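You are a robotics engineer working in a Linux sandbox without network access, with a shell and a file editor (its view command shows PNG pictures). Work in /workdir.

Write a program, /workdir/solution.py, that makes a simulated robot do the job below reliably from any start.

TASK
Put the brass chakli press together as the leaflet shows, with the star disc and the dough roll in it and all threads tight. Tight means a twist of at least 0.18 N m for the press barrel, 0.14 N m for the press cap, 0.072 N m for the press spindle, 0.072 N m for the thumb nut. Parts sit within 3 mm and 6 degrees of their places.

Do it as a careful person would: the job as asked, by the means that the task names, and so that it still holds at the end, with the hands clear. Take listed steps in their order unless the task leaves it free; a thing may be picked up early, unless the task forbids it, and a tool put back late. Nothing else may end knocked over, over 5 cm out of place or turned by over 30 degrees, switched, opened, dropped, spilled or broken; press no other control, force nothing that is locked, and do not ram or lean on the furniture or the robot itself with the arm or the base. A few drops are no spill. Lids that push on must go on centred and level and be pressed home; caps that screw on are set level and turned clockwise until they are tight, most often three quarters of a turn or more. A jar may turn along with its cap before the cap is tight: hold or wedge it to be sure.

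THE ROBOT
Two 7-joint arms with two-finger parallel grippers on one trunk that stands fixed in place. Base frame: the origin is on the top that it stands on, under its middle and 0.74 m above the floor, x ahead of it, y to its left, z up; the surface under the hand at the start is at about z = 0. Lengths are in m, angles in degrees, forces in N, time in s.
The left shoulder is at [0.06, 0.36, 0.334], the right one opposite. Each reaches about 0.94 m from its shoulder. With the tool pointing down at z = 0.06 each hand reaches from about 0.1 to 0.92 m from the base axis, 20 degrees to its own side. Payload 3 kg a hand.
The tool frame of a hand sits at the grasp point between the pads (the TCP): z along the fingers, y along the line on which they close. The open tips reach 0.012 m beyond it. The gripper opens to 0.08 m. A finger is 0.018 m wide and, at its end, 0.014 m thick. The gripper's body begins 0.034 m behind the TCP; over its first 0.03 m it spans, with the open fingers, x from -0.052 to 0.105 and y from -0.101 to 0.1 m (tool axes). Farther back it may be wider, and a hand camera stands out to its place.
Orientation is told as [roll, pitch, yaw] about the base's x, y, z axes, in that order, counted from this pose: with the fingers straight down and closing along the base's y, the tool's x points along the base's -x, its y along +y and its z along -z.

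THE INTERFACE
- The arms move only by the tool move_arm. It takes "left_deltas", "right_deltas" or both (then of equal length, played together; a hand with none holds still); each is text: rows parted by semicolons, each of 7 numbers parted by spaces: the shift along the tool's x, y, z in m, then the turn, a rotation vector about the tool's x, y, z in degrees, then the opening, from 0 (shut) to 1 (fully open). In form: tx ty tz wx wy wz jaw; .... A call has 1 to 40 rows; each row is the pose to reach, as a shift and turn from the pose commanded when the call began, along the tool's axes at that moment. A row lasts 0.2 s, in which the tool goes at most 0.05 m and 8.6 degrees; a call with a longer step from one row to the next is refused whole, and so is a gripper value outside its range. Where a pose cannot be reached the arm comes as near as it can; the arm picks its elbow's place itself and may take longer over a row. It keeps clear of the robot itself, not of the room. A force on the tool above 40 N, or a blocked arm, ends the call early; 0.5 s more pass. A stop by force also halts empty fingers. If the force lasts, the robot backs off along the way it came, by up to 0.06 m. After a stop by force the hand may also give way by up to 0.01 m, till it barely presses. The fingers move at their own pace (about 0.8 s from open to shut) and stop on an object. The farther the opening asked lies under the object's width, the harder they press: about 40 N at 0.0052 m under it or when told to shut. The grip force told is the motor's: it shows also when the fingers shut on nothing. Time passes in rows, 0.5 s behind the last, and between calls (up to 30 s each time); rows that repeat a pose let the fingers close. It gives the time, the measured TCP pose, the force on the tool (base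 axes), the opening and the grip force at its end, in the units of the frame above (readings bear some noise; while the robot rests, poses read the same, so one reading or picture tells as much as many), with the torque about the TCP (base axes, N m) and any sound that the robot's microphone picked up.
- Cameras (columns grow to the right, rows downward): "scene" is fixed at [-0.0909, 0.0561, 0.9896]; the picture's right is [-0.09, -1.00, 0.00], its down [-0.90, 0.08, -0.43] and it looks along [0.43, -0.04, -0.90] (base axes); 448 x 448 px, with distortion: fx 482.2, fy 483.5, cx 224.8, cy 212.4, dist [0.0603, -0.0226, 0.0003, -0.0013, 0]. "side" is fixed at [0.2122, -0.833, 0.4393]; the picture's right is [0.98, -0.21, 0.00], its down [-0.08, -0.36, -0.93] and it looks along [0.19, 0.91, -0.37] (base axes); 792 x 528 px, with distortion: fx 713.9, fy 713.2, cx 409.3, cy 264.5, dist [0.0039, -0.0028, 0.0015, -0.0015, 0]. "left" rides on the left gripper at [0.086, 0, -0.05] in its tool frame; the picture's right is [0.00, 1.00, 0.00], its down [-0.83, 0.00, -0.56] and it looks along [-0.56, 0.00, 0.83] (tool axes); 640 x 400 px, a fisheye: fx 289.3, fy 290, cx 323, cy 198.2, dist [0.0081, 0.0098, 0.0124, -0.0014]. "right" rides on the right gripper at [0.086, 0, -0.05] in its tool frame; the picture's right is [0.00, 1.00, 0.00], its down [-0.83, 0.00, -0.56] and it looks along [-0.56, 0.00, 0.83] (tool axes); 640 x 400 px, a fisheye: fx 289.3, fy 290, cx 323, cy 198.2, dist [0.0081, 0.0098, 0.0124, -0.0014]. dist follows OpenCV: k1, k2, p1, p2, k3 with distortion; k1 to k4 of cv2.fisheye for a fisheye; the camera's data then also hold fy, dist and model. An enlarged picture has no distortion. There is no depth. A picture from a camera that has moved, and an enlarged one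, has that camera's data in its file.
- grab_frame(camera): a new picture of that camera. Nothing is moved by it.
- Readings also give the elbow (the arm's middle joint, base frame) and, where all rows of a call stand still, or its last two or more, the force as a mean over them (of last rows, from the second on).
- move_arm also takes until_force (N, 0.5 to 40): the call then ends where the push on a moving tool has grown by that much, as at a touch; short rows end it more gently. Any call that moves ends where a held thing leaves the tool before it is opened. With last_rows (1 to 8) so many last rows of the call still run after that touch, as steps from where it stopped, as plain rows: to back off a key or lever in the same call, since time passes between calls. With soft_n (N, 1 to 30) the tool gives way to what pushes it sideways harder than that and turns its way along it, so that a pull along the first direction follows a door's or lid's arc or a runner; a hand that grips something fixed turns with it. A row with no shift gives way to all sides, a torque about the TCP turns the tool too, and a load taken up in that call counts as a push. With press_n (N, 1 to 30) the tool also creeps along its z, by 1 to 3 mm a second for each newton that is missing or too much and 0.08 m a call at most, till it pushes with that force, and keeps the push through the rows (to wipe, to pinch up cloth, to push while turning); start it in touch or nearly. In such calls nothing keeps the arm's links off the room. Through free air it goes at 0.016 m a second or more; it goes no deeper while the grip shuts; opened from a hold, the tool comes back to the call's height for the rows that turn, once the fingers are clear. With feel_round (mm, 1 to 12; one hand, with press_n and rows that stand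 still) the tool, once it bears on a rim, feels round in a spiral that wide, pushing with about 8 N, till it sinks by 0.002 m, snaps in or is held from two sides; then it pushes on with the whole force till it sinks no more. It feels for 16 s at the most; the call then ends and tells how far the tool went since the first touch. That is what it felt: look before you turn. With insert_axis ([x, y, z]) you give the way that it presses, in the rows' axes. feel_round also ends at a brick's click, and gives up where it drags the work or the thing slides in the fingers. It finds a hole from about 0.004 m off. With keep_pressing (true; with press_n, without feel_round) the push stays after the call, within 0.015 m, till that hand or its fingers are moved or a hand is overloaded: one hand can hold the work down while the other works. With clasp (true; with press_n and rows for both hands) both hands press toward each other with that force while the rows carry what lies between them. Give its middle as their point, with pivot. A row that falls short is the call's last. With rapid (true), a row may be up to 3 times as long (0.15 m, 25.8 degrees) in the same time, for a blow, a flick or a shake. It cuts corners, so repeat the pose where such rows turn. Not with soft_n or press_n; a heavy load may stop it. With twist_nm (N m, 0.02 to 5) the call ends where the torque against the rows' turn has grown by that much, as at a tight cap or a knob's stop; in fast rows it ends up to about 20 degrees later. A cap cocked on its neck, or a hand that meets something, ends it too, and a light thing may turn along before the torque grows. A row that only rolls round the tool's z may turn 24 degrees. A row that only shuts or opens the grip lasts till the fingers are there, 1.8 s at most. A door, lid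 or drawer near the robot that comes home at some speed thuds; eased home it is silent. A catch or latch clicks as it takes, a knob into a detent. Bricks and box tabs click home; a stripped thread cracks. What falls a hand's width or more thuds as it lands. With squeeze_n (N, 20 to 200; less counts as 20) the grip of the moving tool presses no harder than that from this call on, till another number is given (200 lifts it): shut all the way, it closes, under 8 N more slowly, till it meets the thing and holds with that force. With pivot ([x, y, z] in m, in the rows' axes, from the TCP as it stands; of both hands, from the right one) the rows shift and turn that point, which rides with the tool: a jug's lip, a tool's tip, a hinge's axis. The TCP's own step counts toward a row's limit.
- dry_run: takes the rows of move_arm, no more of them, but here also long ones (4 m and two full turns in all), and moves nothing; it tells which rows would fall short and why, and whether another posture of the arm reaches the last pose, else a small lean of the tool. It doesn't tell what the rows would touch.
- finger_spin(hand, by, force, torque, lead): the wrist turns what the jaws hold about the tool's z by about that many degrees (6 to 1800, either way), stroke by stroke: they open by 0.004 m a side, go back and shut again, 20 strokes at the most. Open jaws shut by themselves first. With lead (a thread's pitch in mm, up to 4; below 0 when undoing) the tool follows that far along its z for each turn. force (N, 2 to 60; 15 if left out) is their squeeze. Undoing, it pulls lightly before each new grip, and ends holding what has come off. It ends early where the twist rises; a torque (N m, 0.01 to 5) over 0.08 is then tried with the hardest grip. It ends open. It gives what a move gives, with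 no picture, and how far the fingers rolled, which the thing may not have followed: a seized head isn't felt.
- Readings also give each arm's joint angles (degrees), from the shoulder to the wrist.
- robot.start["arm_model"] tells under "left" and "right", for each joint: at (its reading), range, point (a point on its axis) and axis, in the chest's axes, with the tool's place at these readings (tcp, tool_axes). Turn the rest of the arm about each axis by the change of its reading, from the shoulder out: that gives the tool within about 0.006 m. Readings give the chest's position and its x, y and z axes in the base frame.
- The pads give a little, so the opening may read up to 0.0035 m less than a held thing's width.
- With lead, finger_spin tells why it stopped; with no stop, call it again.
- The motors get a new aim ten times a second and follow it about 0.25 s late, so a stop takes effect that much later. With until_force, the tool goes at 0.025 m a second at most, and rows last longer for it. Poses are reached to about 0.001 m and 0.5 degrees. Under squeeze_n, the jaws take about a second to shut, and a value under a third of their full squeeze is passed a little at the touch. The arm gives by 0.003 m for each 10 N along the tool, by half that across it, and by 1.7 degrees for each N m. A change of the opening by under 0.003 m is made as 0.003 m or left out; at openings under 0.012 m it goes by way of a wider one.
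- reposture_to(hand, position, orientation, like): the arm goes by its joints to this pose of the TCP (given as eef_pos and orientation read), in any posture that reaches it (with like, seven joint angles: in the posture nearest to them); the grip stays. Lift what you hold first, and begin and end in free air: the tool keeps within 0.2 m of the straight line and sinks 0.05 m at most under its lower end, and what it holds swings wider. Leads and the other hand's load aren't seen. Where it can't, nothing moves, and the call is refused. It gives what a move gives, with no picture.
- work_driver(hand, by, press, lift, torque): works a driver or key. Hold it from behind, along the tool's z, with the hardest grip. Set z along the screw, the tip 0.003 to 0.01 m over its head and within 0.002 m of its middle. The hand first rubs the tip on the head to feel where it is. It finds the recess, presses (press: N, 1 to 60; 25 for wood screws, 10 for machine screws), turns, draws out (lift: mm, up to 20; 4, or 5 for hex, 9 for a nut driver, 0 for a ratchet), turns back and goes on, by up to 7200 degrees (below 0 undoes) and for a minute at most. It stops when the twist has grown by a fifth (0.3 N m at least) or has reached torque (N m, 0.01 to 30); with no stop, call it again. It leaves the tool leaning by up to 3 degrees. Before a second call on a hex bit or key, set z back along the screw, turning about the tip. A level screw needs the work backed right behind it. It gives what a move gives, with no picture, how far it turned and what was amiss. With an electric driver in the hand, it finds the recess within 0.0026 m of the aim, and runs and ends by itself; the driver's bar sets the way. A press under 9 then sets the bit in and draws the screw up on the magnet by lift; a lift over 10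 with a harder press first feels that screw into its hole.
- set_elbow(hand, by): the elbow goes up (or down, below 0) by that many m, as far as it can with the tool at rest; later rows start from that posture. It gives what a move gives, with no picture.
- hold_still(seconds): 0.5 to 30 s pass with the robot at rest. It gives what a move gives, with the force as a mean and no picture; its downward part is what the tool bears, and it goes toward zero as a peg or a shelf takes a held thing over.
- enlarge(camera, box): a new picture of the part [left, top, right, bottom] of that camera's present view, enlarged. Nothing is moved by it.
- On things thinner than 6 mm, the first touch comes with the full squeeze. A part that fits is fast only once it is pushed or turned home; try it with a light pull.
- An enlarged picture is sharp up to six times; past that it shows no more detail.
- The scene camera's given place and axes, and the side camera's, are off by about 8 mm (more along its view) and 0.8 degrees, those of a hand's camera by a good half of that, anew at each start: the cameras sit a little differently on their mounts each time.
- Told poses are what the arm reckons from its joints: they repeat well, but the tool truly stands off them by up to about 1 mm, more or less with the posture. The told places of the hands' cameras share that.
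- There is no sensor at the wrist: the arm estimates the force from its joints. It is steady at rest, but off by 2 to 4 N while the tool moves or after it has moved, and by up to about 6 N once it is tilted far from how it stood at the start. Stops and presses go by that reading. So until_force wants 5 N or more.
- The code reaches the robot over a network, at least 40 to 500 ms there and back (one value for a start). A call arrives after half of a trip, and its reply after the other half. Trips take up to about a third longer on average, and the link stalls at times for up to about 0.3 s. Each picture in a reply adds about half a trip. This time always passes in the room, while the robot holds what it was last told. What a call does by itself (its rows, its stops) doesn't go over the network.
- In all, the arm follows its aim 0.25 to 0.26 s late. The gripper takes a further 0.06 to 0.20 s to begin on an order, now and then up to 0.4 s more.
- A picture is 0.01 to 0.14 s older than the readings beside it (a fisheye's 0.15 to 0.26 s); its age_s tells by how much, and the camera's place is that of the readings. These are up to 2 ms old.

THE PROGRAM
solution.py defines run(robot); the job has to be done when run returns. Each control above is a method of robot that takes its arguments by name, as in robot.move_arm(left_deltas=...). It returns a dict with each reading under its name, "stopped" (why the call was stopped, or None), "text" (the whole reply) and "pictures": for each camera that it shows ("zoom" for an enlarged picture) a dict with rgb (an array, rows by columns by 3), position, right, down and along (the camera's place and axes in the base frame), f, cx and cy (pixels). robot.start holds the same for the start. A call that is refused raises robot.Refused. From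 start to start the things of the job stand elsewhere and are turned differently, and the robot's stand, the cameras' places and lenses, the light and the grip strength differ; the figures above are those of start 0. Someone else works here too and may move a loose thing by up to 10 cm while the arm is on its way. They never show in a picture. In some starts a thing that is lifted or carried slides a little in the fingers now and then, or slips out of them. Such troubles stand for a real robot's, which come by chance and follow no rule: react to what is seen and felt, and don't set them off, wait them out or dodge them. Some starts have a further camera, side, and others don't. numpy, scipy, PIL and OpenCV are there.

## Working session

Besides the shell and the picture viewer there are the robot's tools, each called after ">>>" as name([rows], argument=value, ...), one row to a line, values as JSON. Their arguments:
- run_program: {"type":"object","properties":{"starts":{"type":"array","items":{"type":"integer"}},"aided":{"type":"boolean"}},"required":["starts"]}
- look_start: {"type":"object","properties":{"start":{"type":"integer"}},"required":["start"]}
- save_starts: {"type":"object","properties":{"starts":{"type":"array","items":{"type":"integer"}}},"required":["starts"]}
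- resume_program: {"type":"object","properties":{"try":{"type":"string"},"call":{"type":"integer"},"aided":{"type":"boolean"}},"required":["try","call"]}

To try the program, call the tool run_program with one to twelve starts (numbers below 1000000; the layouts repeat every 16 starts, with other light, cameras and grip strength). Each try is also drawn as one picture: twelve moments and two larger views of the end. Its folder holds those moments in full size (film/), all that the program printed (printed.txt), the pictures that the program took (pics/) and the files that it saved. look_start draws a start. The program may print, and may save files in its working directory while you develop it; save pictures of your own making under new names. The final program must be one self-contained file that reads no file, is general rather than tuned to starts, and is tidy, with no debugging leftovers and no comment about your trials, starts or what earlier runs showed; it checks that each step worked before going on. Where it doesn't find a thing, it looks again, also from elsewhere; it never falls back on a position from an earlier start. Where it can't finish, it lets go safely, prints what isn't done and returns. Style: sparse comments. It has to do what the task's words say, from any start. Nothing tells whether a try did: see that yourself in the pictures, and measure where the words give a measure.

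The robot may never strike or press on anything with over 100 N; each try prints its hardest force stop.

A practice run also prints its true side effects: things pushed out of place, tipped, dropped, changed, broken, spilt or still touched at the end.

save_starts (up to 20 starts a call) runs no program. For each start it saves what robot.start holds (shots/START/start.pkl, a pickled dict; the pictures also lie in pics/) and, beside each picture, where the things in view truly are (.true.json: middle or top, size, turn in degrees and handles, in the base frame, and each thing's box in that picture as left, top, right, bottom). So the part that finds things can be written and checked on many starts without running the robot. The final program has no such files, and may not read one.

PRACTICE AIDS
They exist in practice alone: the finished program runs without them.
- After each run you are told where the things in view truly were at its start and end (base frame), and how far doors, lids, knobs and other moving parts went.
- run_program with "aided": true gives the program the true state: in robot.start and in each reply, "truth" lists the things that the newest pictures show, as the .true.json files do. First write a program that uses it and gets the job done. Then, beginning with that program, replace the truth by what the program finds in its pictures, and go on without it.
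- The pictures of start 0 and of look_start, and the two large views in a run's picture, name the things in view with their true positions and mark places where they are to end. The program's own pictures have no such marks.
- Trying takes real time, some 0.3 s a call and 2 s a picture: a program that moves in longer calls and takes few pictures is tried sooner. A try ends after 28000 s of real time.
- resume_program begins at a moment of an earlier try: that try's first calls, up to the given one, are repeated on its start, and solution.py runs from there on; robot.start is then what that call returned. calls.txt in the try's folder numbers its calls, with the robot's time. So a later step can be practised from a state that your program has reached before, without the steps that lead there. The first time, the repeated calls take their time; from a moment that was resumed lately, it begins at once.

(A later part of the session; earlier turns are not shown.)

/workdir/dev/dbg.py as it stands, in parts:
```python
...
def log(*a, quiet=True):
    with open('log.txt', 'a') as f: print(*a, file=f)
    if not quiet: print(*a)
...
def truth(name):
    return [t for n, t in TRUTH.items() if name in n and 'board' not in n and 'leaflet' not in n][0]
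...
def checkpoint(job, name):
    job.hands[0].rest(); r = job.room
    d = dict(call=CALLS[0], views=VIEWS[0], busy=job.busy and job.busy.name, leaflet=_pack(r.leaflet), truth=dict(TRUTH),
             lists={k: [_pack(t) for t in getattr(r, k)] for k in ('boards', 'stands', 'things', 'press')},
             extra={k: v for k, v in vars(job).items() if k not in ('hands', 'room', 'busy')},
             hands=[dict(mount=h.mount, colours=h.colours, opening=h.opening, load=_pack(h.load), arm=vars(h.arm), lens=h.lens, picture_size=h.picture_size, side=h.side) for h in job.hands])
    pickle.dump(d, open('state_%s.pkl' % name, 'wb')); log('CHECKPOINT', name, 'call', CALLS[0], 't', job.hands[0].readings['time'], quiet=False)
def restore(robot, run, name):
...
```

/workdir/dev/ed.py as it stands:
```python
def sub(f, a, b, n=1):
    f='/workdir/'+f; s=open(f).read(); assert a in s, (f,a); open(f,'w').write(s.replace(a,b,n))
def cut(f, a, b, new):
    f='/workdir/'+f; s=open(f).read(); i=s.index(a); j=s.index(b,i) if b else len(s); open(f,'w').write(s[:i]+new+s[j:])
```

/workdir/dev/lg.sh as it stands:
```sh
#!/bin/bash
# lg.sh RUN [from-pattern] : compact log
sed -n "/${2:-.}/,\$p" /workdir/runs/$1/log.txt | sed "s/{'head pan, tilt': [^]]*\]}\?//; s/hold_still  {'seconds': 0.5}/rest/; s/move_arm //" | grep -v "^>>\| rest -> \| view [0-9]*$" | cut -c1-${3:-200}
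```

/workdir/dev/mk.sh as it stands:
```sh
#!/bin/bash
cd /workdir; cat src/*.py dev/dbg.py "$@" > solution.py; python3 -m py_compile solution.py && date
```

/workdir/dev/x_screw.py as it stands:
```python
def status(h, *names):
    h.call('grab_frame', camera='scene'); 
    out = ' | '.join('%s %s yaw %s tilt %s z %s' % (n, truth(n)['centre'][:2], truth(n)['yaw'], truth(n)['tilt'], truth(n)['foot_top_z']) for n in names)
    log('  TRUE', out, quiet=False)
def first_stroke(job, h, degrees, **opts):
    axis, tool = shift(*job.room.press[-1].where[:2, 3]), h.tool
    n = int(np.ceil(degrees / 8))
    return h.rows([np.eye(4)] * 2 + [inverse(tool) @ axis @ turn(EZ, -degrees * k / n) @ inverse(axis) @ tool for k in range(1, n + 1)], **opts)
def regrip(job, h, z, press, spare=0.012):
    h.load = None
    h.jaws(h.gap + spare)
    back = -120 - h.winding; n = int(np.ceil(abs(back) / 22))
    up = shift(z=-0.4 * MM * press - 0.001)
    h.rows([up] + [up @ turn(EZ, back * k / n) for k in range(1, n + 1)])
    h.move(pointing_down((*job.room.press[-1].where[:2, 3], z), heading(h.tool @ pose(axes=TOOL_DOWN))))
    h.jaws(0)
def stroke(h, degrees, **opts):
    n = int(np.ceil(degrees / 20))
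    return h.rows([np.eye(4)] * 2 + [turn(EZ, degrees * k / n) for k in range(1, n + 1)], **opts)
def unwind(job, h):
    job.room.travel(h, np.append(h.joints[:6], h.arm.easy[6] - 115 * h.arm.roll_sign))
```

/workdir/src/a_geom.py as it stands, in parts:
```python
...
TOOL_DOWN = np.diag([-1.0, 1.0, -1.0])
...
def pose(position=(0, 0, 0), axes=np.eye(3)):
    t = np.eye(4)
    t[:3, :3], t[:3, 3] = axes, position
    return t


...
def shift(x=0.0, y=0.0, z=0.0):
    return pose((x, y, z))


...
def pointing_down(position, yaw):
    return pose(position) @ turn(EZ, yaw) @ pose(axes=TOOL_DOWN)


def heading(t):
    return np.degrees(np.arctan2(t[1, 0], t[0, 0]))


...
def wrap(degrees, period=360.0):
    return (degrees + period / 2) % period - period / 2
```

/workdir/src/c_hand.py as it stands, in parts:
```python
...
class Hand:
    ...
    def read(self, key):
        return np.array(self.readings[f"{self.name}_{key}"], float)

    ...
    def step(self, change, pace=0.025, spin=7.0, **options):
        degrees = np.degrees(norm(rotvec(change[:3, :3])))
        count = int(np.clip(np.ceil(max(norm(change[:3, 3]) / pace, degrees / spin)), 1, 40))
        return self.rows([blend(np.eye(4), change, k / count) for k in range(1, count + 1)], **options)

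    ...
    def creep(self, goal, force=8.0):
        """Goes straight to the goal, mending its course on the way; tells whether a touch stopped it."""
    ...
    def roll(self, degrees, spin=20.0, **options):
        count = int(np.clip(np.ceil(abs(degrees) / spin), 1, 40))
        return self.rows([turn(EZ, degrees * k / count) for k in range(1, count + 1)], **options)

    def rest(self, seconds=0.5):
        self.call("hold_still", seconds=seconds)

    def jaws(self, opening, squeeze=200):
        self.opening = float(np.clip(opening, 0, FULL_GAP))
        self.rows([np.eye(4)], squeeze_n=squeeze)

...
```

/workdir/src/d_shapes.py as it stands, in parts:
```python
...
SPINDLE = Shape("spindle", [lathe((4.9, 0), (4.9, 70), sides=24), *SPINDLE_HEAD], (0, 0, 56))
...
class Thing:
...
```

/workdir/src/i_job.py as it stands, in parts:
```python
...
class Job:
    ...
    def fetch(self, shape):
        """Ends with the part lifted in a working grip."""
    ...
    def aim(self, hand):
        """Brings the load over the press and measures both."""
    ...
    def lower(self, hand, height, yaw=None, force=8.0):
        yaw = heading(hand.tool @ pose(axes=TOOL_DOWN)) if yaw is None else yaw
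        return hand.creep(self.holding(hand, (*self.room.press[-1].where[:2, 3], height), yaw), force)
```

```bash
cd /workdir && dev/lg.sh 020_start12 . 250 | grep -v grab_frame | cut -c1-215
```

```text
   #339 reposture_to   -> l t493.6 p[0.2862, 0.0304, 0.2061] o[0.5, 2.9, -100.0] F[-0.1, 1.1, -2.3] Tz-0.04 gap0.0207 g45 q[44, -13, 13, 153, 1, 41, -44]  
   #342 reposture_to   -> l t498.5 p[0.2857, 0.0306, 0.206] o[-2.6, -0.7, 140.1] F[0.5, -0.9, -2.0] Tz-0.03 gap0.0207 g45 q[57, -13, -1, 154, -4, 41, -161]  
      fit(measure_load) cap        foot [-0.  -0.1 32.3] lean 177.3 axis [ 0.047  0.006 -0.999] head 15.4 q 0.85
<< measure_load 0.1s cap        foot [-0.  -0.1 32.3] lean 177.3 axis [ 0.047  0.006 -0.999] head 15.4 q 0.85
      fit(aim) press      foot [285.4  31.3  -0.2] lean 0.0 axis [-0. -0.  1.] head 0.0 q 0.67
<< aim 0.4s press      foot [285.4  31.3  -0.2] lean 0.0 axis [-0. -0.  1.] head 0.0 q 0.67
   #345 reposture_to   -> l t506.2 p[0.2858, 0.0307, 0.2061] o[2.1, -1.3, 10.8] F[-0.3, -0.2, -3.1] Tz-0.04 gap0.0207 g45 q[56, -13, 0, 154, -3, 41, 69]  
   #346 15 rows to 0.0006 -0.0021 0.0728 1.73 3.97 0.09 0 {'until_force': 8.0} -> l t509.8 p[0.2869, 0.0314, 0.1328] o[0.6, 2.3, 10.8] F[1.2, 0.5, -0.5] Tz-0.22 gap0.0207 g45 q[56, -1, -1, 156, 4, 27, 62]  
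   #347 3 rows to -0.0002 0 0.0055 0.23 0.37 0 0 {'until_force': 8.0} -> l t511.1 p[0.2869, 0.0316, 0.1271] o[0.1, 2.8, 10.8] F[-0.5, -0.1, -0.9] Tz0.09 gap0.0207 g45 q[56, 0, -1, 156, 6, 26, 61]  
   #348 2 rows to -0.0001 -0.0001 0.0028 -0.27 -0.13 -0 0 {'until_force': 8.0} -> l t512.1 p[0.2869, 0.0316, 0.1249] o[0.6, 2.8, 10.8] F[-0.1, 1.0, -2.8] Tz-0.08 gap0.0207 g45 q[56, 0, -1, 155, 5, 26, 61]  
<< lower 0.0s 
touch False
   #349 3 rows to -0.0002 -0.0001 0.0046 0.23 -0.13 -0 0 {'until_force': 8.0} -> l t513.5 p[0.2865, 0.0319, 0.1218] o[0.5, 2.6, 10.8] F[-0.8, 1.7, -1.0] Tz0.02 gap0.0207 g45 q[56, 1, -1, 156, 5, 25, 61] STOP in row 
<< lower 0.0s 
touch True
  TRUE cap [0.285, 0.031] yaw -25.0 tilt 0 z [0.089, 0.116] | ring [0.285, 0.032] yaw -161.0 tilt 0 z [0.0, 0.014]
   #351 32 rows to 0.0021 0.0005 0.0001 5.44 1.05 -119.87 0 {'press_n': 12, 'twist_nm': 0.12} -> l t515.7 p[0.2866, 0.0312, 0.1215] o[0.4, 2.8, -7.6] F[-1.4, 1.1, -0.3] Tz0.01 gap0.0207 g44 q[55, 1, 0, 155, 4, 26, 4
stopped in row 5 (left hand): the torque grew by the amount asked; the commanded pose is now the measured one
  TRUE cap [0.285, 0.031] yaw -44.0 tilt 0 z [0.089, 0.116] | ring [0.285, 0.032] yaw -160.0 tilt 0 z [0.0, 0.014]
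   #353 1 rows to 0 0 0 0 0 0 0.41 {'squeeze_n': 200} -> l t516.9 p[0.2867, 0.0312, 0.1215] o[0.4, 2.8, -7.6] F[-0.1, 0.9, -0.8] Tz0.01 gap0.0326 g0 q[55, 1, 0, 155, 4, 26, 44]  
   #354 3 rows to 0 0 -0.0058 0 0 -31 0.41  -> l t518.1 p[0.2874, 0.0314, 0.1271] o[1.9, 2.1, 23.5] F[-1.0, 1.3, 0.3] Tz0.02 gap0.0326 g0 q[54, 0, 1, 155, 4, 27, 75]  
   #355 1 rows to 0.0015 0.0004 0.0112 1.9 -2.1 -0.03 0.41  -> l t519.0 p[0.2846, 0.0306, 0.1162] o[0.0, 0.3, 23.2] F[-0.1, -0.5, 0.3] Tz-0.17 gap0.0326 g0 q[54, 1, 1, 156, 1, 22, 78]  
   #356 1 rows to 0 0 0 0 0 0 0 {'squeeze_n': 200} -> l t520.2 p[0.2847, 0.0312, 0.1165] o[-0.1, 0.0, 23.2] F[-0.2, 1.5, 1.0] Tz0.04 gap0.0209 g45 q[54, 1, 1, 157, 0, 22, 79]  
   #357 14 rows to 0 0 0 -0 -0 -120 0 {'press_n': 25, 'twist_nm': 0.15} -> l t521.7 p[0.2852, 0.0308, 0.1163] o[0.2, -0.1, 4.5] F[-1.2, 0.2, 0.5] Tz-0.03 gap0.0207 g45 q[53, 1, 3, 156, -1, 22, 61] STOP in row 5 (lef
  TRUE cap [0.285, 0.031] yaw -66.0 tilt 0 z [0.089, 0.116] | ring [0.285, 0.031] yaw -155.0 tilt 0 z [0.0, 0.014]
   #359 4 rows to 0 0 0 0 0 30 0 {'press_n': 25, 'twist_nm': 0.15} -> l t523.4 p[0.2857, 0.0303, 0.1159] o[0.2, -0.2, -25.9] F[-5.5, 8.4, 24.6] Tz-0.02 gap0.0207 g45 q[50, 2, 5, 156, -1, 22, 30]  
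  TRUE cap [0.286, 0.03] yaw -97.0 tilt 1 z [0.088, 0.116] | ring [0.285, 0.031] yaw -155.0 tilt 1 z [0.0, 0.015]
   #361 4 rows to 0 0 0 0 0 30 0 {'press_n': 25, 'twist_nm': 0.15} -> l t525.0 p[0.2866, 0.0296, 0.1158] o[0.0, 0.0, -55.9] F[-6.0, 7.4, 26.6] Tz0.05 gap0.0207 g45 q[48, 2, 8, 156, 0, 22, 0]  
  TRUE cap [0.286, 0.029] yaw -127.0 tilt 1 z [0.088, 0.116] | ring [0.286, 0.03] yaw -156.0 tilt 1 z [0.0, 0.015]
   #363 4 rows to 0 0 0 0 0 30 0 {'press_n': 25, 'twist_nm': 0.15} -> l t526.6 p[0.2866, 0.0297, 0.1156] o[-0.2, -0.1, -85.9] F[-4.9, 6.5, 24.6] Tz0.14 gap0.0207 g45 q[46, 2, 10, 156, 0, 22, -30]  
  TRUE cap [0.286, 0.029] yaw -157.0 tilt 1 z [0.088, 0.116] | ring [0.286, 0.03] yaw -156.0 tilt 1 z [0.0, 0.014]
   #365 1 rows to 0 0 0 0 0 0 0.41 {'squeeze_n': 200} -> l t528.7 p[0.2865, 0.0303, 0.1155] o[-0.1, -0.2, -85.9] F[0.3, 1.4, 0.0] Tz0.03 gap0.0328 g0 q[46, 2, 10, 156, 0, 22, -30]  
   #366 6 rows to 0 0 -0.011 -0 -0 -105.3 0.41  -> l t530.5 p[0.2854, 0.0305, 0.1176] o[0.3, -0.3, 19.5] F[0.5, 0.1, -0.4] Tz0.07 gap0.0328 g0 q[46, 1, 9, 156, -2, 23, 76]  
   #367 1 rows to -0.0003 0.0008 0.0026 0.3 0.3 0 0.41  -> l t531.4 p[0.2854, 0.0315, 0.1154] o[-0.2, 0.2, 19.5] F[0.9, 1.2, -0.9] Tz-0.10 gap0.0328 g0 q[46, 2, 9, 157, 0, 22, 75]  
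   #368 1 rows to 0 0 0 0 0 0 0 {'squeeze_n': 200} -> l t532.6 p[0.2854, 0.0313, 0.1157] o[-0.1, 0.2, 19.5] F[1.6, -1.1, 0.0] Tz-0.10 gap0.0209 g45 q[46, 1, 9, 157, 0, 22, 75]  
   #369 14 rows to 0 0 0 -0 -0 -120 0 {'press_n': 25, 'twist_nm': 0.15} -> l t536.5 p[0.2865, 0.0302, 0.1141] o[0.2, 0.3, 139.5] F[-0.7, 2.4, 22.6] Tz0.02 gap0.0207 g45 q[28, 2, 27, 156, -2, 21, -163]  
  TRUE cap [0.286, 0.03] yaw -38.0 tilt 0 z [0.087, 0.114] | ring [0.286, 0.03] yaw -156.0 tilt 0 z [0.0, 0.014]
   #371 1 rows to 0 0 0 0 0 0 0.41 {'squeeze_n': 200} -> l t538.6 p[0.286, 0.0306, 0.114] o[0.1, 0.3, 139.6] F[-0.6, -0.3, 0.4] Tz0.01 gap0.0328 g0 q[28, 2, 27, 157, -2, 21, -163]  
   #372 12 rows to 0 0 -0.011 0 0 121.8 0.41  -> l t541.6 p[0.2858, 0.0312, 0.1169] o[-0.1, 0.1, 18.1] F[0.3, 0.4, -0.1] Tz-0.13 gap0.0328 g0 q[33, 1, 22, 157, -1, 22, 74]  
   #373 1 rows to 0.0003 0.0003 0.0029 -0.1 -0.1 0 0.41  -> l t542.5 p[0.2855, 0.0315, 0.1135] o[-0.1, 0.2, 17.6] F[0.6, 0.8, -0.4] Tz0.00 gap0.0328 g0 q[33, 2, 22, 157, -2, 22, 74]  
   #374 1 rows to 0 0 0 0 0 0 0 {'squeeze_n': 200} -> l t543.5 p[0.2856, 0.0313, 0.1136] o[0.0, 0.1, 17.6] F[1.0, -0.9, 0.0] Tz0.02 gap0.0216 g45 q[33, 2, 22, 157, -2, 22, 74]  
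   #375 14 rows to 0 0 0 -0 -0 -120 0 {'press_n': 25, 'twist_nm': 0.15} -> l t545.2 p[0.2855, 0.0311, 0.1134] o[-0.1, -0.1, 6.6] F[-2.9, 1.1, 0.6] Tz0.03 gap0.0216 g45 q[32, 2, 23, 157, -2, 22, 64] STOP in row 3 (le
  TRUE cap [0.285, 0.031] yaw -50.0 tilt 0 z [0.087, 0.114] | ring [0.285, 0.031] yaw -153.0 tilt 0 z [0.0, 0.014]
   #377 4 rows to 0 0 0 0 0 30 0 {'press_n': 25, 'twist_nm': 0.15} -> l t547.3 p[0.286, 0.03, 0.1134] o[0.0, -0.1, -23.3] F[-3.5, 1.9, 2.6] Tz-0.06 gap0.0216 g45 q[30, 2, 26, 156, -3, 22, 34] STOP in row 4 (left han
  TRUE cap [0.286, 0.03] yaw -80.0 tilt 1 z [0.086, 0.114] | ring [0.285, 0.03] yaw -153.0 tilt 1 z [0.0, 0.015]
   #379 4 rows to 0 0 0 0 0 30 0 {'press_n': 25, 'twist_nm': 0.15} -> l t549.4 p[0.2878, 0.0286, 0.1129] o[-0.1, -0.4, -53.2] F[-5.4, 5.2, 26.4] Tz-0.07 gap0.0216 g45 q[27, 3, 28, 156, -3, 21, 5]  
  TRUE cap [0.287, 0.028] yaw -110.0 tilt 1 z [0.086, 0.115] | ring [0.286, 0.03] yaw -153.0 tilt 1 z [0.0, 0.015]
   #381 4 rows to 0 0 0 0 0 30 0 {'press_n': 25, 'twist_nm': 0.15} -> l t551.0 p[0.2873, 0.0288, 0.1122] o[0.0, -0.3, -83.0] F[-5.3, 5.3, 24.4] Tz-0.12 gap0.0216 g45 q[24, 3, 31, 156, -4, 21, -25]  
  TRUE cap [0.287, 0.029] yaw -140.0 tilt 1 z [0.086, 0.114] | ring [0.286, 0.03] yaw -154.0 tilt 1 z [0.0, 0.015]
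   #383 1 rows to 0 0 0 0 0 0 0.5 {'squeeze_n': 200} -> l t553.1 p[0.2872, 0.0292, 0.1121] o[0.1, -0.4, -83.0] F[-1.6, -0.2, -0.3] Tz-0.03 gap0.0396 g0 q[24, 3, 31, 156, -4, 21, -25]  
   #384 3 rows to 0 0 -0.06 0 0 0 0.5  -> l t554.3 p[0.286, 0.0302, 0.164] o[0.0, -0.1, -83.0] F[0.3, 1.3, -0.9] Tz0.02 gap0.0396 g0 q[26, -8, 31, 156, 8, 31, -33]  
CHECKPOINT cap call 385 t 555.5
<< plan_pick 0.3s spindle    foot [ 361.3 -249.3    7.4] lean 0.4 axis [-0.008 -0.001  1.   ] head -0.0 q 0.62 | pick left cost 0.4 around 240 slant 0 open 34
   #386 1 rows to 0 0 0 0 0 0 1 {'squeeze_n': 200} -> l t556.9 p[0.2861, 0.03, 0.1637] o[0.0, -0.1, -83.0] F[0.4, 1.1, -0.6] Tz0.01 gap0.0796 g0 q[26, -8, 32, 156, 8, 31, -33]  
   #387 reposture_to   -> l t559.6 p[0.3611, -0.2492, 0.1794] o[0.1, -0.1, -119.8] F[0.2, 0.5, -1.5] Tz0.15 gap0.0796 g0 q[50, 33, 16, 96, -11, 52, -50]  
   #390 reposture_to   -> l t563.9 p[0.3617, -0.2488, 0.1786] o[0.0, 0.1, 139.9] F[1.1, 1.0, 0.2] Tz-0.00 gap0.0796 g0 q[36, 37, 33, 95, -24, 55, -143]  
      fit(inspect) spindle    foot [ 360.  -249.1    7.9] lean 0.3 axis [ 0.004 -0.002  1.   ] head 0.7 q 0.70
<< inspect 0.3s spindle    foot [ 360.  -249.1    7.9] lean 0.3 axis [ 0.004 -0.002  1.   ] head 0.0 q 0.70
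<< plan_pick 0.2s spindle    foot [ 360.  -249.1    7.9] lean 0.3 axis [ 0.004 -0.002  1.   ] head 0.0 q 0.70 | pick left cost 0.4 around 240 slant 0 open 34
   #393 1 rows to 0 0 0 0 0 0 0.42 {'squeeze_n': 200} -> l t566.8 p[0.3616, -0.2489, 0.1786] o[0.0, 0.1, 140.0] F[1.2, 1.0, 0.3] Tz-0.00 gap0.0341 g0 q[36, 37, 33, 95, -24, 55, -143]  
   #394 reposture_to   -> l t569.8 p[0.3608, -0.2495, 0.1371] o[-0.4, 0.1, -120.0] F[0.3, -0.7, -0.5] Tz0.03 gap0.0341 g0 q[54, 37, 11, 96, -9, 49, -51]  
      fit(pick_up) spindle    foot [ 360.2 -249.1    8.7] lean 0.2 axis [0.004 0.    1.   ] head 0.0 q 0.77
      fit(pick_up) spindle    foot [ 360.1 -249.     8.2] lean 0.3 axis [ 0.003 -0.003  1.   ] head 0.1 q 0.74
   #397 9 rows to -0.0005 -0.0002 0.0408 -0.03 0.08 0.05 0.42 {'until_force': 8.0} -> l t573.7 p[0.3606, -0.2496, 0.0965] o[-0.3, 0.0, -119.9] F[0.5, 0.6, -0.9] Tz-0.12 gap0.0341 g0 q[54, 41, 11, 96, -10, 45, -50]  
   #398 4 rows to 0.0001 -0.0002 0.0063 -0.03 0.08 0.05 0.42 {'until_force': 8.0} -> l t575.1 p[0.3601, -0.2494, 0.0896] o[-0.3, 0.1, -119.9] F[1.0, 0.3, -0.9] Tz-0.02 gap0.0341 g0 q[54, 41, 11, 96, -10, 44, -50]  
   #399 2 rows to 0.0002 0.0002 0.0024 -0.03 -0.02 0.05 0.42 {'until_force': 8.0} -> l t576.1 p[0.3604, -0.2493, 0.0875] o[-0.3, 0.0, -119.9] F[0.1, 0.1, 0.1] Tz-0.05 gap0.0341 g0 q[54, 42, 11, 96, -10, 44, -50]  
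   #400 1 rows to 0 0 0 0 0 0 0 {'squeeze_n': 200} -> l t577.4 p[0.3604, -0.2494, 0.0877] o[-0.3, 0.0, -119.9] F[0.0, 0.1, 0.2] Tz-0.04 gap0.0169 g45 q[54, 42, 11, 96, -10, 44, -50]  
   #402 2 rows to 0 -0.0001 -0.012 0 0 0 0  -> l t579.6 p[0.3601, -0.2491, 0.0995] o[-0.3, 0.0, -119.9] F[-0.5, -0.2, -0.8] Tz0.13 gap0.0169 g44 q[54, 40, 11, 96, -10, 45, -50]  
   #403 4 rows to 0 -0.0003 -0.058 0 0 0 0  -> l t581.0 p[0.3606, -0.2493, 0.1569] o[-0.3, 0.1, -120.0] F[-0.2, 0.7, -1.2] Tz-0.02 gap0.0169 g45 q[53, 35, 12, 96, -9, 50, -51]  
<< pick_up 0.1s 
<< fetch 0.9s 
   #404 reposture_to   -> l t583.6 p[0.286, 0.032, 0.253] o[-0.1, -0.1, -99.9] F[0.4, 0.1, -2.1] Tz0.06 gap0.0167 g45 q[44, -20, 12, 152, 6, 48, -49]  
   #407 reposture_to   -> l t588.4 p[0.2858, 0.031, 0.2529] o[0.2, -0.1, 140.0] F[-0.4, 0.3, 0.4] Tz0.10 gap0.0167 g45 q[61, -20, -6, 152, -2, 48, -163]  
      fit(measure_load) spindle    foot [-1.5 -0.2 80.3] lean 179.2 axis [ 0.014 -0.    -1.   ] head 60.1 q 0.92
<< measure_load 0.1s spindle    foot [-1.5 -0.2 80.3] lean 179.2 axis [ 0.014 -0.    -1.   ] head 60.1 q 0.92
      fit(aim) press      foot [286.4  30.5  -0.3] lean 0.0 axis [-0.  0.  1.] head 0.0 q 0.64
<< aim 0.3s press      foot [286.4  30.5  -0.3] lean 0.0 axis [-0.  0.  1.] head 0.0 q 0.64
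   #410 reposture_to   -> l t596.2 p[0.286, 0.0311, 0.2529] o[-0.1, 0.2, 12.3] F[-0.4, 0.0, -1.8] Tz0.04 gap0.0167 g45 q[58, -20, -3, 152, -1, 47, 69]  
CHECKPOINT spindle_aimed call 411 t 597.3
   #412 10 rows to -0.0001 -0.0003 0.0473 -0.08 0.59 -0 0 {'until_force': 8.0} -> l t599.9 p[0.2861, 0.0312, 0.2054] o[-0.1, 0.7, 12.8] F[0.6, -0.7, 0.0] Tz-0.08 gap0.0167 g45 q[58, -13, -3, 155, 0, 39, 68]  
   #413 4 rows to 0.0001 -0.0004 0.0061 -0.08 0.09 -0 0 {'until_force': 8.0} -> l t601.3 p[0.2856, 0.0307, 0.1994] o[-0.1, 0.7, 12.8] F[0.2, 0.5, -1.4] Tz0.07 gap0.0167 g45 q[58, -13, -3, 155, 0, 38, 68]  
   #414 3 rows to -0.0004 -0.0002 0.0031 -0.08 0.09 -0 0 {'until_force': 8.0} -> l t602.6 p[0.2861, 0.03, 0.1965] o[0.4, 1.2, 12.9] F[-0.7, -0.6, -0.6] Tz-0.19 gap0.0167 g45 q[58, -12, -3, 154, 1, 38, 68]  
<< lower 0.0s 
touch False
   #415 3 rows to -0.0003 0.0003 0.0122 0.42 -0.41 -0 0 {'until_force': 8.0} -> l t603.9 p[0.2866, 0.0301, 0.1896] o[-0.1, 0.7, 12.9] F[0.5, 1.4, -0.1] Tz-0.09 gap0.0167 g45 q[58, -11, -3, 155, 0, 36, 68] STOP in ro
<< lower 0.0s 
touch True
  TRUE spindle [0.286, 0.03] yaw -150.0 tilt 0 z [0.109, 0.212] | cap [0.286, 0.03] yaw -140.0 tilt 0 z [0.086, 0.113]
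CHECKPOINT spindle_on call 418 t 606.5
```

```bash
cd /workdir
cat > dev/e11.py <<'E'
def run(robot):
    job = restore(robot, '020_start12', 'cap'); room = job.room; h = job.busy
    h.jaws(0.034); h.roll(-120 - h.winding); xy = room.press[-1].where[:2, 3] = np.array([0.2862, 0.0305])
    h.creep(pointing_down((*xy, 0.113), heading(h.tool @ pose(axes=TOOL_DOWN)))); h.jaws(0)
    for k in range(6):
        stroke(h, 40, press_n=16, soft_n=2); status(h, 'cap', 'barrel', 'ring')
    regrip(job, h, 0.112, 16)
    for press in (4, 4, 8, 8, 16, 16, 24, 24):
        stroke(h, 30, press_n=press, soft_n=2); status(h, 'cap', 'barrel', 'ring')
    h.jaws(0.04); h.step(shift(z=-0.06)); status(h, 'cap', 'barrel', 'ring')
    room.press[-1].where[2, 3] = truth('cap')['foot_top_z'][0]; checkpoint(job, 'cap')
    h = job.fetch(SPINDLE); job.aim(h); unwind(job, h); checkpoint(job, 'spindle_aimed')
    log('touch', job.lower(h, 0.114)); log('touch', job.lower(h, 0.095)); h.rest(); status(h, 'spindle', 'cap'); checkpoint(job, 'spindle_on')
E
python3 - <<'E'
exec(open('/workdir/dev/ed.py').read())
sub('dev/x_screw.py',"log('  TRUE', out, quiet=False)","log('  TRUE', out)")
sub('dev/x_screw.py',"'%s %s yaw %s tilt %s z %s' % (n, truth(n)['centre'][:2], truth(n)['yaw'], truth(n)['tilt'], truth(n)['foot_top_z'])","'%s %s yaw %d tilt %s z %s' % (n, [round(1000*x) for x in truth(n)['centre'][:2]], truth(n)['yaw'], truth(n)['tilt'], [round(1000*x) for x in truth(n)['foot_top_z']])")
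sub('dev/x_screw.py',"    log('  TRUE', out)","    log('  TRUE', out, 'rel', [int(wrap(truth(a)['yaw'] - truth(b)['yaw'])) for a, b in zip(names, names[1:])])")
sub('dev/lg.sh','grep -v "^>>','grep -v "grab_frame\\|^<< lower\\|^>>')
E
dev/mk.sh dev/x_screw.py dev/e11.py
```

```text
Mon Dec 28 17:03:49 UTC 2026
```

>>> resume_program(try="runs/020_start12", call=385, aided=true)

```text
start 12: the program ran to its end; ended at 665 s after 77 calls; force stops 1, the hardest at 40 N; side effects: press spindle is still touched; picture: runs/021_start12/film.png
truly, at the start (base frame, m): press ring middle [0.285, 0.03, 0.007], turned -90.0 degrees; star disc middle [0.365, 0.245, 0.023], turned -90.0 degrees; dough roll middle [0.279, 0.235, 0.033], turned 11.0 degrees; press piston middle [0.229, 0.332, 0.025], turned -54.0 degrees; press crank middle [0.401, -0.197, 0.03], turned 25.0 degrees; press barrel middle [0.387, -0.121, 0.033], turned 62.0 degrees; press cap middle [0.245, -0.13, 0.022], turned 158.0 degrees; press spindle middle [0.36, -0.25, 0.059], turned 90.0 degrees; thumb nut middle [0.228, -0.23, 0.017], turned -64.0 degrees; chakli press leaflet middle [0.581, 0.002, 0.133], turned -91.0 degrees; sieve disc middle [0.365, 0.175, 0.023], turned -90.0 degrees; white crank board middle [0.305, -0.185, 0.022], turned -90.0 degrees; ribbon disc middle [0.365, 0.315, 0.023], turned -90.0 degrees; white disc board middle [0.305, 0.245, 0.011], turned -90.0 degrees
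truly, at the end (base frame, m): press ring middle [0.286, 0.03, 0.007], turned 123.0 degrees; press piston middle [0.286, 0.029, 0.072], turned 93.0 degrees; press crank middle [0.401, -0.197, 0.03], turned 25.0 degrees; press barrel middle [0.286, 0.03, 0.05], turned -153.0 degrees; press cap middle [0.286, 0.03, 0.099], turned -107.0 degrees; press spindle middle [0.286, 0.03, 0.159], turned -140.0 degrees; thumb nut middle [0.228, -0.23, 0.017], turned -64.0 degrees; sieve disc middle [0.365, 0.175, 0.023], turned -90.0 degrees; white disc board middle [0.305, 0.245, 0.011], turned -90.0 degrees; white crank board middle [0.305, -0.185, 0.022], turned -90.0 degrees; chakli press leaflet middle [0.581, 0.002, 0.133], turned -91.0 degrees; ribbon disc middle [0.365, 0.315, 0.023], turned -90.0 degrees
CHECKPOINT cap call 427 t 610.4
CHECKPOINT spindle_aimed call 455 t 655.6
CHECKPOINT spindle_on call 462 t 664.6
```

```bash
cd /workdir && dev/lg.sh 021_start12 . 190 | sed 's/ q\[.*//' | head -48
```

```text
   #386 1 rows to 0 0 0 0 0 0 0.42 {'squeeze_n': 200} -> l t565.8 p[0.2859, 0.0288, 0.175] o[-0.1, -1.0, 44.3] F[0.4, 1.3, -1.6] Tz-0.14 gap0.0341 g0
   #387 15 rows to 0 0 0 0 0 76.1 0.42  -> l t569.4 p[0.2862, 0.0279, 0.1751] o[0.8, -0.4, -31.2] F[-0.9, 1.3, -0.3] Tz0.05 gap0.0341 g0
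   #388 11 rows to 0.0015 0.0012 0.0531 0.8 0.4 0 0.42 {'until_force': 8.0} -> l t572.2 p[0.2861, 0.0309, 0.1216] o[0.1, -0.2, -31.6] F[-0.1, -0.3, 0.2] Tz0.06 gap0.0341 g0
   #389 3 rows to -0.0002 -0.0002 0.0056 0.1 0.2 -0.4 0.42 {'until_force': 8.0} -> l t573.5 p[0.2863, 0.0306, 0.1169] o[0.0, 0.1, -31.3] F[0.0, 0.7, -0.3] Tz-0.17 gap0.0341 g0
   #390 3 rows to 0 -0.0001 0.0039 0 -0.1 -0.1 0.42 {'until_force': 8.0} -> l t574.7 p[0.2862, 0.0307, 0.1127] o[0.0, 0.1, -31.3] F[-0.6, 0.4, 0.0] Tz-0.12 gap0.0341 g0
   #391 1 rows to 0 0 0 0 0 0 0 {'squeeze_n': 200} -> l t575.9 p[0.2861, 0.0305, 0.1128] o[0.0, 0.0, -31.3] F[-1.4, -0.8, -0.4] Tz-0.06 gap0.0213 g45
   #392 4 rows to 0 0 0 0 0 40 0 {'press_n': 16, 'soft_n': 2} -> l t577.4 p[0.2864, 0.0299, 0.1121] o[0.1, 0.0, -70.9] F[-0.7, 1.2, 15.9] Tz-0.20 gap0.0207 g46
  TRUE cap [287, 27] yaw -35 tilt 0 z [85, 112] | barrel [287, 27] yaw -88 tilt 0 z [5, 95] | ring [287, 27] yaw -175 tilt 0 z [0, 14] rel [53, 87]
   #394 4 rows to 0 0 0 0 0 40 0 {'press_n': 16, 'soft_n': 2} -> l t579.1 p[0.2861, 0.0298, 0.112] o[0.0, -0.1, -110.7] F[-1.6, 1.3, 15.0] Tz-0.01 gap0.0207 g45
  TRUE cap [285, 27] yaw -74 tilt 0 z [85, 112] | barrel [285, 27] yaw -121 tilt 0 z [5, 95] | ring [285, 27] yaw 153 tilt 0 z [0, 14] rel [47, 86]
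   #396 4 rows to 0 0 0 0 0 40 0 {'press_n': 16, 'soft_n': 2} -> l t581.0 p[0.286, 0.0293, 0.1122] o[0.0, 0.0, -150.8] F[-0.7, -1.4, 15.6] Tz-0.18 gap0.0207 g46
  TRUE cap [284, 28] yaw -114 tilt 0 z [85, 112] | barrel [284, 28] yaw -161 tilt 0 z [5, 95] | ring [284, 28] yaw 114 tilt 0 z [0, 14] rel [47, 85]
   #398 4 rows to 0 0 0 0 0 40 0 {'press_n': 16, 'soft_n': 2} -> l t582.7 p[0.2865, 0.0303, 0.1122] o[-0.1, 0.0, 169.6] F[-0.8, 0.9, 14.4] Tz-0.21 gap0.0207 g44
  TRUE cap [284, 30] yaw -153 tilt 0 z [85, 112] | barrel [284, 30] yaw 160 tilt 0 z [5, 95] | ring [284, 30] yaw 75 tilt 0 z [0, 14] rel [47, 85]
   #400 4 rows to 0 0 0 0 0 40 0 {'press_n': 16, 'soft_n': 2} -> l t584.4 p[0.2864, 0.03, 0.1122] o[-0.1, 0.0, 129.7] F[-0.9, 1.2, 16.7] Tz-0.19 gap0.0207 g45
  TRUE cap [285, 31] yaw 167 tilt 0 z [85, 112] | barrel [285, 31] yaw 120 tilt 0 z [5, 95] | ring [285, 31] yaw 35 tilt 0 z [0, 14] rel [47, 85]
   #402 4 rows to 0 0 0 0 0 40 0 {'press_n': 16, 'soft_n': 2} -> l t586.1 p[0.2863, 0.0302, 0.1122] o[0.0, -0.1, 89.7] F[0.1, 1.3, 13.5] Tz-0.08 gap0.0207 g45
  TRUE cap [286, 32] yaw 127 tilt 0 z [85, 112] | barrel [286, 32] yaw 80 tilt 0 z [5, 95] | ring [286, 32] yaw -5 tilt 0 z [0, 14] rel [47, 85]
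   #404 1 rows to 0 0 0 0 0 0 0.41 {'squeeze_n': 200} -> l t587.8 p[0.2863, 0.0304, 0.1121] o[0.0, -0.1, 89.7] F[-1.0, 0.7, -0.6] Tz0.03 gap0.0328 g0
   #405 12 rows to 0 0 -0.0074 0 0 120.3 0.41  -> l t590.8 p[0.2861, 0.0308, 0.1142] o[-0.2, 0.2, -30.6] F[-0.5, -0.8, 0.2] Tz-0.07 gap0.0328 g0
   #406 1 rows to -0.0003 -0.0002 0.0022 -0.2 -0.2 0 0.41  -> l t591.6 p[0.2861, 0.031, 0.1121] o[0.2, -0.1, -31.1] F[-0.3, -0.6, 0.0] Tz0.01 gap0.0328 g0
   #407 1 rows to 0 0 0 0 0 0 0 {'squeeze_n': 200} -> l t592.6 p[0.2862, 0.0313, 0.1123] o[0.3, -0.1, -31.1] F[0.5, 1.3, 0.6] Tz-0.00 gap0.0216 g45
   #408 4 rows to 0 0 0 0 0 30 0 {'press_n': 4, 'soft_n': 2} -> l t594.1 p[0.2853, 0.0318, 0.1124] o[0.0, 0.1, -61.2] F[-2.0, 1.1, 4.0] Tz0.01 gap0.0216 g45
  TRUE cap [285, 32] yaw 97 tilt 0 z [85, 112] | barrel [285, 32] yaw 50 tilt 0 z [5, 95] | ring [285, 32] yaw -35 tilt 0 z [0, 14] rel [47, 85]
   #410 4 rows to 0 0 0 0 0 30 0 {'press_n': 4, 'soft_n': 2} -> l t595.7 p[0.2855, 0.0319, 0.1124] o[0.0, 0.0, -91.4] F[-0.4, -1.0, 2.9] Tz0.02 gap0.0216 g45
  TRUE cap [285, 32] yaw 67 tilt 0 z [85, 112] | barrel [285, 32] yaw 20 tilt 0 z [5, 95] | ring [285, 32] yaw -65 tilt 0 z [0, 14] rel [47, 85]
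   #412 4 rows to 0 0 0 0 0 30 0 {'press_n': 8, 'soft_n': 2} -> l t597.4 p[0.2853, 0.0315, 0.1123] o[0.0, 0.0, -121.1] F[-0.8, -0.7, 10.2] Tz-0.06 gap0.0216 g45
  TRUE cap [286, 32] yaw 37 tilt 0 z [85, 112] | barrel [286, 32] yaw -9 tilt 0 z [5, 95] | ring [286, 32] yaw -94 tilt 0 z [0, 14] rel [46, 85]
   #414 4 rows to 0 0 0 0 0 30 0 {'press_n': 8, 'soft_n': 2} -> l t599.1 p[0.285, 0.0318, 0.1124] o[-0.1, 0.0, -151.3] F[0.5, -1.4, 6.3] Tz-0.03 gap0.0216 g45
  TRUE cap [286, 32] yaw 8 tilt 0 z [85, 112] | barrel [286, 32] yaw -39 tilt 0 z [5, 95] | ring [286, 32] yaw -124 tilt 0 z [0, 14] rel [47, 85]
   #416 4 rows to 0 0 0 0 0 30 0 {'press_n': 16, 'soft_n': 2} -> l t600.8 p[0.285, 0.0315, 0.1123] o[0.0, 0.1, 179.0] F[-0.6, 2.2, 14.6] Tz-0.19 gap0.0216 g45
  TRUE cap [286, 31] yaw -21 tilt 0 z [85, 112] | barrel [286, 31] yaw -68 tilt 0 z [5, 95] | ring [286, 31] yaw -153 tilt 0 z [0, 14] rel [47, 85]
   #418 4 rows to 0 0 0 0 0 30 0 {'press_n': 16, 'soft_n': 2} -> l t602.4 p[0.2856, 0.0313, 0.1123] o[-0.1, 0.3, 149.1] F[-0.7, 2.2, 17.6] Tz-0.17 gap0.0216 g45
  TRUE cap [286, 30] yaw -50 tilt 0 z [85, 112] | barrel [286, 30] yaw -97 tilt 0 z [5, 95] | ring [286, 30] yaw 178 tilt 0 z [0, 14] rel [47, 85]
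   #420 4 rows to 0 0 0 0 0 30 0 {'press_n': 24, 'soft_n': 2} -> l t604.0 p[0.2857, 0.0306, 0.112] o[-0.2, 0.2, 119.2] F[0.2, 0.6, 27.3] Tz-0.24 gap0.0216 g44
  TRUE cap [286, 29] yaw -79 tilt 0 z [85, 112] | barrel [286, 29] yaw -125 tilt 0 z [5, 95] | ring [286, 29] yaw 151 tilt 0 z [0, 14] rel [46, 84]
   #422 4 rows to 0 0 0 0 0 30 0 {'press_n': 24, 'soft_n': 2} -> l t605.6 p[0.2859, 0.0307, 0.112] o[0.0, 0.1, 89.3] F[-0.5, -0.1, 22.2] Tz-0.16 gap0.0216 g44
  TRUE cap [286, 29] yaw -106 tilt 0 z [85, 112] | barrel [286, 29] yaw -153 tilt 0 z [5, 95] | ring [286, 29] yaw 123 tilt 0 z [0, 14] rel [47, 84]
   #424 1 rows to 0 0 0 0 0 0 0.5 {'squeeze_n': 200} -> l t607.8 p[0.286, 0.0311, 0.112] o[0.0, 0.2, 89.1] F[0.2, -0.3, -0.7] Tz-0.00 gap0.0396 g0
   #425 3 rows to 0 0 -0.06 0 0 0 0.5  -> l t609.1 p[0.2849, 0.0329, 0.1644] o[0.1, -0.2, 89.5] F[-0.3, 0.8, -0.9] Tz0.13 gap0.0396 g0
  TRUE cap [286, 30] yaw -107 tilt 0 z [85, 112] | barrel [286, 30] yaw -153 tilt 0 z [5, 95] | ring [286, 30] yaw 123 tilt 0 z [0, 14] rel [46, 84]
CHECKPOINT cap call 427 t 610.4
<< plan_pick 0.3s spindle    foot [ 361.3 -249.3    7.4] lean 0.4 axis [-0.008 -0.001  1.   ] head -0.0 q 0.62 | pick left cost 0.4 around 240 slant 0 open 34
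   #428 1 rows to 0 0 0 0 0 0 1 {'squeeze_n': 200} -> l t611.9 p[0.2849, 0.0328, 0.164] o[0.1, -0.3, 89.6] F[-0.3, 1.0, -0.9] Tz0.13 gap0.0794 g0
   #429 reposture_to   -> l t614.4 p[0.377, -0.0566, 0.1291] o[-17.8, -11.8, 171.7] F[-0.8, -0.4, 0.6] Tz0.13 gap0.0794 g0
   #430 reposture_to   -> l t616.6 p[0.3608, -0.2493, 0.3994] o[-0.1, 0.2, -120.0] F[0.2, 0.9, -1.7] Tz0.07 gap0.0794 g0
   #431 reposture_to   -> l t618.1 p[0.3619, -0.2491, 0.1789] o[0.0, 0.1, -120.1] F[-0.2, -1.4, -1.0] Tz-0.03 gap0.0794 g0
   #434 reposture_to   -> l t622.4 p[0.3617, -0.2489, 0.1793] o[-0.2, 0.1, 139.8] F[-0.4, 0.5, -0.2] Tz0.04 gap0.0794 g0
```

```bash
cd /workdir && dev/lg.sh 021_start12 "#434" 230 | tail -24; grep -n "40 N\|stops" runs/021_start12/calls.txt | head; sed -n 345,390p runs/021_start12/calls.txt | cut -c1-120 | tail -22
```

```text
   #441 9 rows to 0.0001 -0.0003 0.0407 -0.06 0.01 -0.03 0.42 {'until_force': 8.0} -> l t632.2 p[0.3611, -0.2492, 0.096] o[-0.4, 0.0, -120.0] F[-0.9, 0.7, -1.5] Tz-0.14 gap0.0339 g0 q[54, 41, 11, 96, -10, 45, -50]  
   #442 3 rows to -0.0003 -0.0003 0.0058 -0.16 0.01 -0.03 0.42 {'until_force': 8.0} -> l t633.4 p[0.3601, -0.2492, 0.0902] o[-0.4, 0.0, -120.0] F[-0.2, -0.9, -0.8] Tz-0.07 gap0.0339 g0 q[54, 41, 11, 96, -10, 44, -50]  
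   #443 2 rows to -0 0.0004 0.003 -0.16 0.01 -0.03 0.42 {'until_force': 8.0} -> l t634.5 p[0.36, -0.2497, 0.0879] o[0.0, 0.3, -120.0] F[-1.5, -0.1, -0.7] Tz0.14 gap0.0339 g0 q[54, 42, 11, 96, -11, 44, -50]  
   #444 1 rows to 0 0 0 0 0 0 0 {'squeeze_n': 200} -> l t635.5 p[0.3608, -0.2493, 0.0878] o[0.1, 0.4, -120.0] F[-0.5, 0.6, 0.2] Tz0.08 gap0.0172 g45 q[54, 42, 11, 96, -11, 44, -50]  
   #446 3 rows to 0.0001 0 -0.012 0 0 0 0  -> l t637.8 p[0.361, -0.2495, 0.0996] o[0.1, 0.3, -120.0] F[0.0, 1.1, -1.6] Tz0.05 gap0.0172 g45 q[54, 40, 11, 96, -11, 45, -50]  
   #447 4 rows to 0.0003 0.0001 -0.058 0 0 0 0  -> l t639.3 p[0.361, -0.2487, 0.1581] o[0.0, 0.3, -120.0] F[0.4, 0.4, -3.2] Tz0.08 gap0.0172 g45 q[53, 35, 13, 96, -10, 50, -50]  
<< pick_up 0.1s 
<< fetch 1.2s 
   #448 reposture_to   -> l t641.8 p[0.2867, 0.0309, 0.2523] o[0.4, 0.3, -100.0] F[-0.1, -0.2, -1.7] Tz0.03 gap0.0172 g45 q[43, -20, 13, 152, 5, 47, -48]  
   #451 reposture_to   -> l t646.7 p[0.2869, 0.0309, 0.2523] o[-0.6, 0.2, 140.3] F[-0.8, -0.5, -0.5] Tz0.07 gap0.0169 g45 q[61, -19, -5, 152, -3, 47, -162]  
      fit(measure_load) spindle    foot [-2.2 -1.  79.2] lean 178.4 axis [ 0.026  0.011 -1.   ] head 60.0 q 0.92
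<< measure_load 0.1s spindle    foot [-2.2 -1.  79.2] lean 178.4 axis [ 0.026  0.011 -1.   ] head 60.0 q 0.92
      fit(aim) press      foot [285.9  30.5  -0.4] lean 0.0 axis [0. 0. 1.] head 0.0 q 0.66
<< aim 0.3s press      foot [285.9  30.5  -0.4] lean 0.0 axis [0. 0. 1.] head 0.0 q 0.66
   #454 reposture_to   -> l t654.5 p[0.287, 0.0311, 0.2515] o[0.4, -0.3, 11.9] F[0.3, 0.0, -0.3] Tz0.14 gap0.0169 g45 q[58, -19, -2, 152, -2, 47, 69]  
CHECKPOINT spindle_aimed call 455 t 655.6
   #456 10 rows to 0.0014 -0.0005 0.0493 -0.23 1.76 0.02 0 {'until_force': 8.0} -> l t658.2 p[0.2855, 0.031, 0.2025] o[0.5, 1.2, 11.8] F[1.5, -0.7, -0.6] Tz-0.11 gap0.0169 g45 q[58, -13, -3, 154, 0, 39, 67]  
   #457 4 rows to -0.0002 -0.0004 0.0063 -0.12 0.26 -0.1 0 {'until_force': 8.0} -> l t659.6 p[0.2859, 0.0311, 0.1956] o[0.5, 1.2, 11.9] F[-0.4, -0.4, -0.2] Tz-0.09 gap0.0169 g45 q[58, -12, -3, 154, 1, 38, 67]  
   #458 2 rows to 0.0003 -0.0005 0.0024 -0.13 0.26 0 0 {'until_force': 8.0} -> l t660.7 p[0.2862, 0.0299, 0.1937] o[0.5, 1.7, 12.4] F[-1.1, -0.5, -1.2] Tz-0.11 gap0.0169 g45 q[58, -11, -3, 154, 1, 38, 66]  
touch False
   #459 3 rows to -0.0001 0.0003 0.0105 -0.13 -0.24 -0 0 {'until_force': 8.0} -> l t662.1 p[0.2853, 0.0302, 0.1875] o[0.4, 1.6, 12.3] F[0.4, -2.1, -0.9] Tz0.03 gap0.0169 g46 q[58, -10, -3, 155, 2, 37, 66] STOP in row 3 (left hand)
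touch True
  TRUE spindle [286, 30] yaw -140 tilt 0 z [108, 210] | cap [286, 30] yaw -107 tilt 0 z [85, 112] rel [-33]
CHECKPOINT spindle_on call 462 t 664.6
369 545.3 s move_arm
370 545.4 s grab_frame
371 546.9 s move_arm
372 550.0 s move_arm
373 550.8 s move_arm
374 552.0 s move_arm
375 556.0 s move_arm
376 556.2 s grab_frame
377 557.5 s move_arm
378 557.6 s grab_frame
379 558.9 s move_arm
380 559.1 s grab_frame
381 560.4 s move_arm
382 560.5 s grab_frame
383 562.3 s move_arm
384 563.6 s move_arm
385 564.7 s hold_still
386 565.8 s move_arm
387 569.4 s move_arm
388 572.2 s move_arm
389 573.5 s move_arm
390 574.7 s move_arm
```

```bash
cd /workdir
cat > dev/e12.py <<'E'
def run(robot):
    job = restore(robot, '021_start12', 'spindle_on'); room = job.room; h = job.busy
    N = ('spindle', 'cap', 'barrel', 'ring'); status(h, *N)
    if abs(truth('spindle')['foot_top_z'][0] - 0.108) > 0.002: print('diverged'); return
    first_stroke(job, h, 240, press_n=6, soft_n=2); status(h, *N)
    for k in range(9):
        regrip(job, h, truth('spindle')['foot_top_z'][0] + 0.079, 8)
        ring = truth('ring')['yaw']
        stroke(h, 240, press_n=8, soft_n=2); status(h, *N)
        if abs(wrap(truth('ring')['yaw'] - ring)) > 25: break
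    regrip(job, h, truth('spindle')['foot_top_z'][0] + 0.079, 8); checkpoint(job, 'spindle_seated')
    for press in (8, 14, 14, 20, 20, 28, 28):
        stroke(h, 30, press_n=press, soft_n=2); status(h, *N)
    h.jaws(0.04); h.step(shift(z=-0.06)); status(h, *N)
    room.press.append(Thing(SPINDLE, room.press[0].where @ shift(z=truth('spindle')['foot_top_z'][0]))); checkpoint(job, 'spindle')
E
dev/mk.sh dev/x_screw.py dev/e12.py
```

```text
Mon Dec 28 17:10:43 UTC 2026
```

>>> resume_program(try="runs/021_start12", call=462, aided=true)

```text
start 12: the program ran to its end; ended at 759 s after 62 calls; force stops 0; side effects: none; picture: runs/022_start12/film.png
truly, at the start (base frame, m): press ring middle [0.285, 0.03, 0.007], turned -90.0 degrees; star disc middle [0.365, 0.245, 0.023], turned -90.0 degrees; dough roll middle [0.279, 0.235, 0.033], turned 11.0 degrees; press piston middle [0.229, 0.332, 0.025], turned -54.0 degrees; press crank middle [0.401, -0.197, 0.03], turned 25.0 degrees; press barrel middle [0.387, -0.121, 0.033], turned 62.0 degrees; press cap middle [0.245, -0.13, 0.022], turned 158.0 degrees; press spindle middle [0.36, -0.25, 0.059], turned 90.0 degrees; thumb nut middle [0.228, -0.23, 0.017], turned -64.0 degrees; chakli press leaflet middle [0.581, 0.002, 0.133], turned -91.0 degrees; sieve disc middle [0.365, 0.175, 0.023], turned -90.0 degrees; white crank board middle [0.305, -0.185, 0.022], turned -90.0 degrees; ribbon disc middle [0.365, 0.315, 0.023], turned -90.0 degrees; white disc board middle [0.305, 0.245, 0.011], turned -90.0 degrees
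truly, at the end (base frame, m): press ring middle [0.285, 0.028, 0.007], turned 82.0 degrees; press crank middle [0.401, -0.197, 0.03], turned 25.0 degrees; press barrel middle [0.285, 0.028, 0.05], turned 165.0 degrees; press cap middle [0.285, 0.028, 0.099], turned -148.0 degrees; press spindle middle [0.285, 0.028, 0.139], turned 133.0 degrees; thumb nut middle [0.228, -0.23, 0.017], turned -64.0 degrees; sieve disc middle [0.365, 0.175, 0.023], turned -90.0 degrees; white disc board middle [0.305, 0.245, 0.011], turned -90.0 degrees; white crank board middle [0.305, -0.185, 0.022], turned -90.0 degrees; chakli press leaflet middle [0.581, 0.002, 0.133], turned -91.0 degrees; ribbon disc middle [0.365, 0.315, 0.023], turned -90.0 degrees
CHECKPOINT spindle_seated call 506 t 743.6
CHECKPOINT spindle call 524 t 759.3
```

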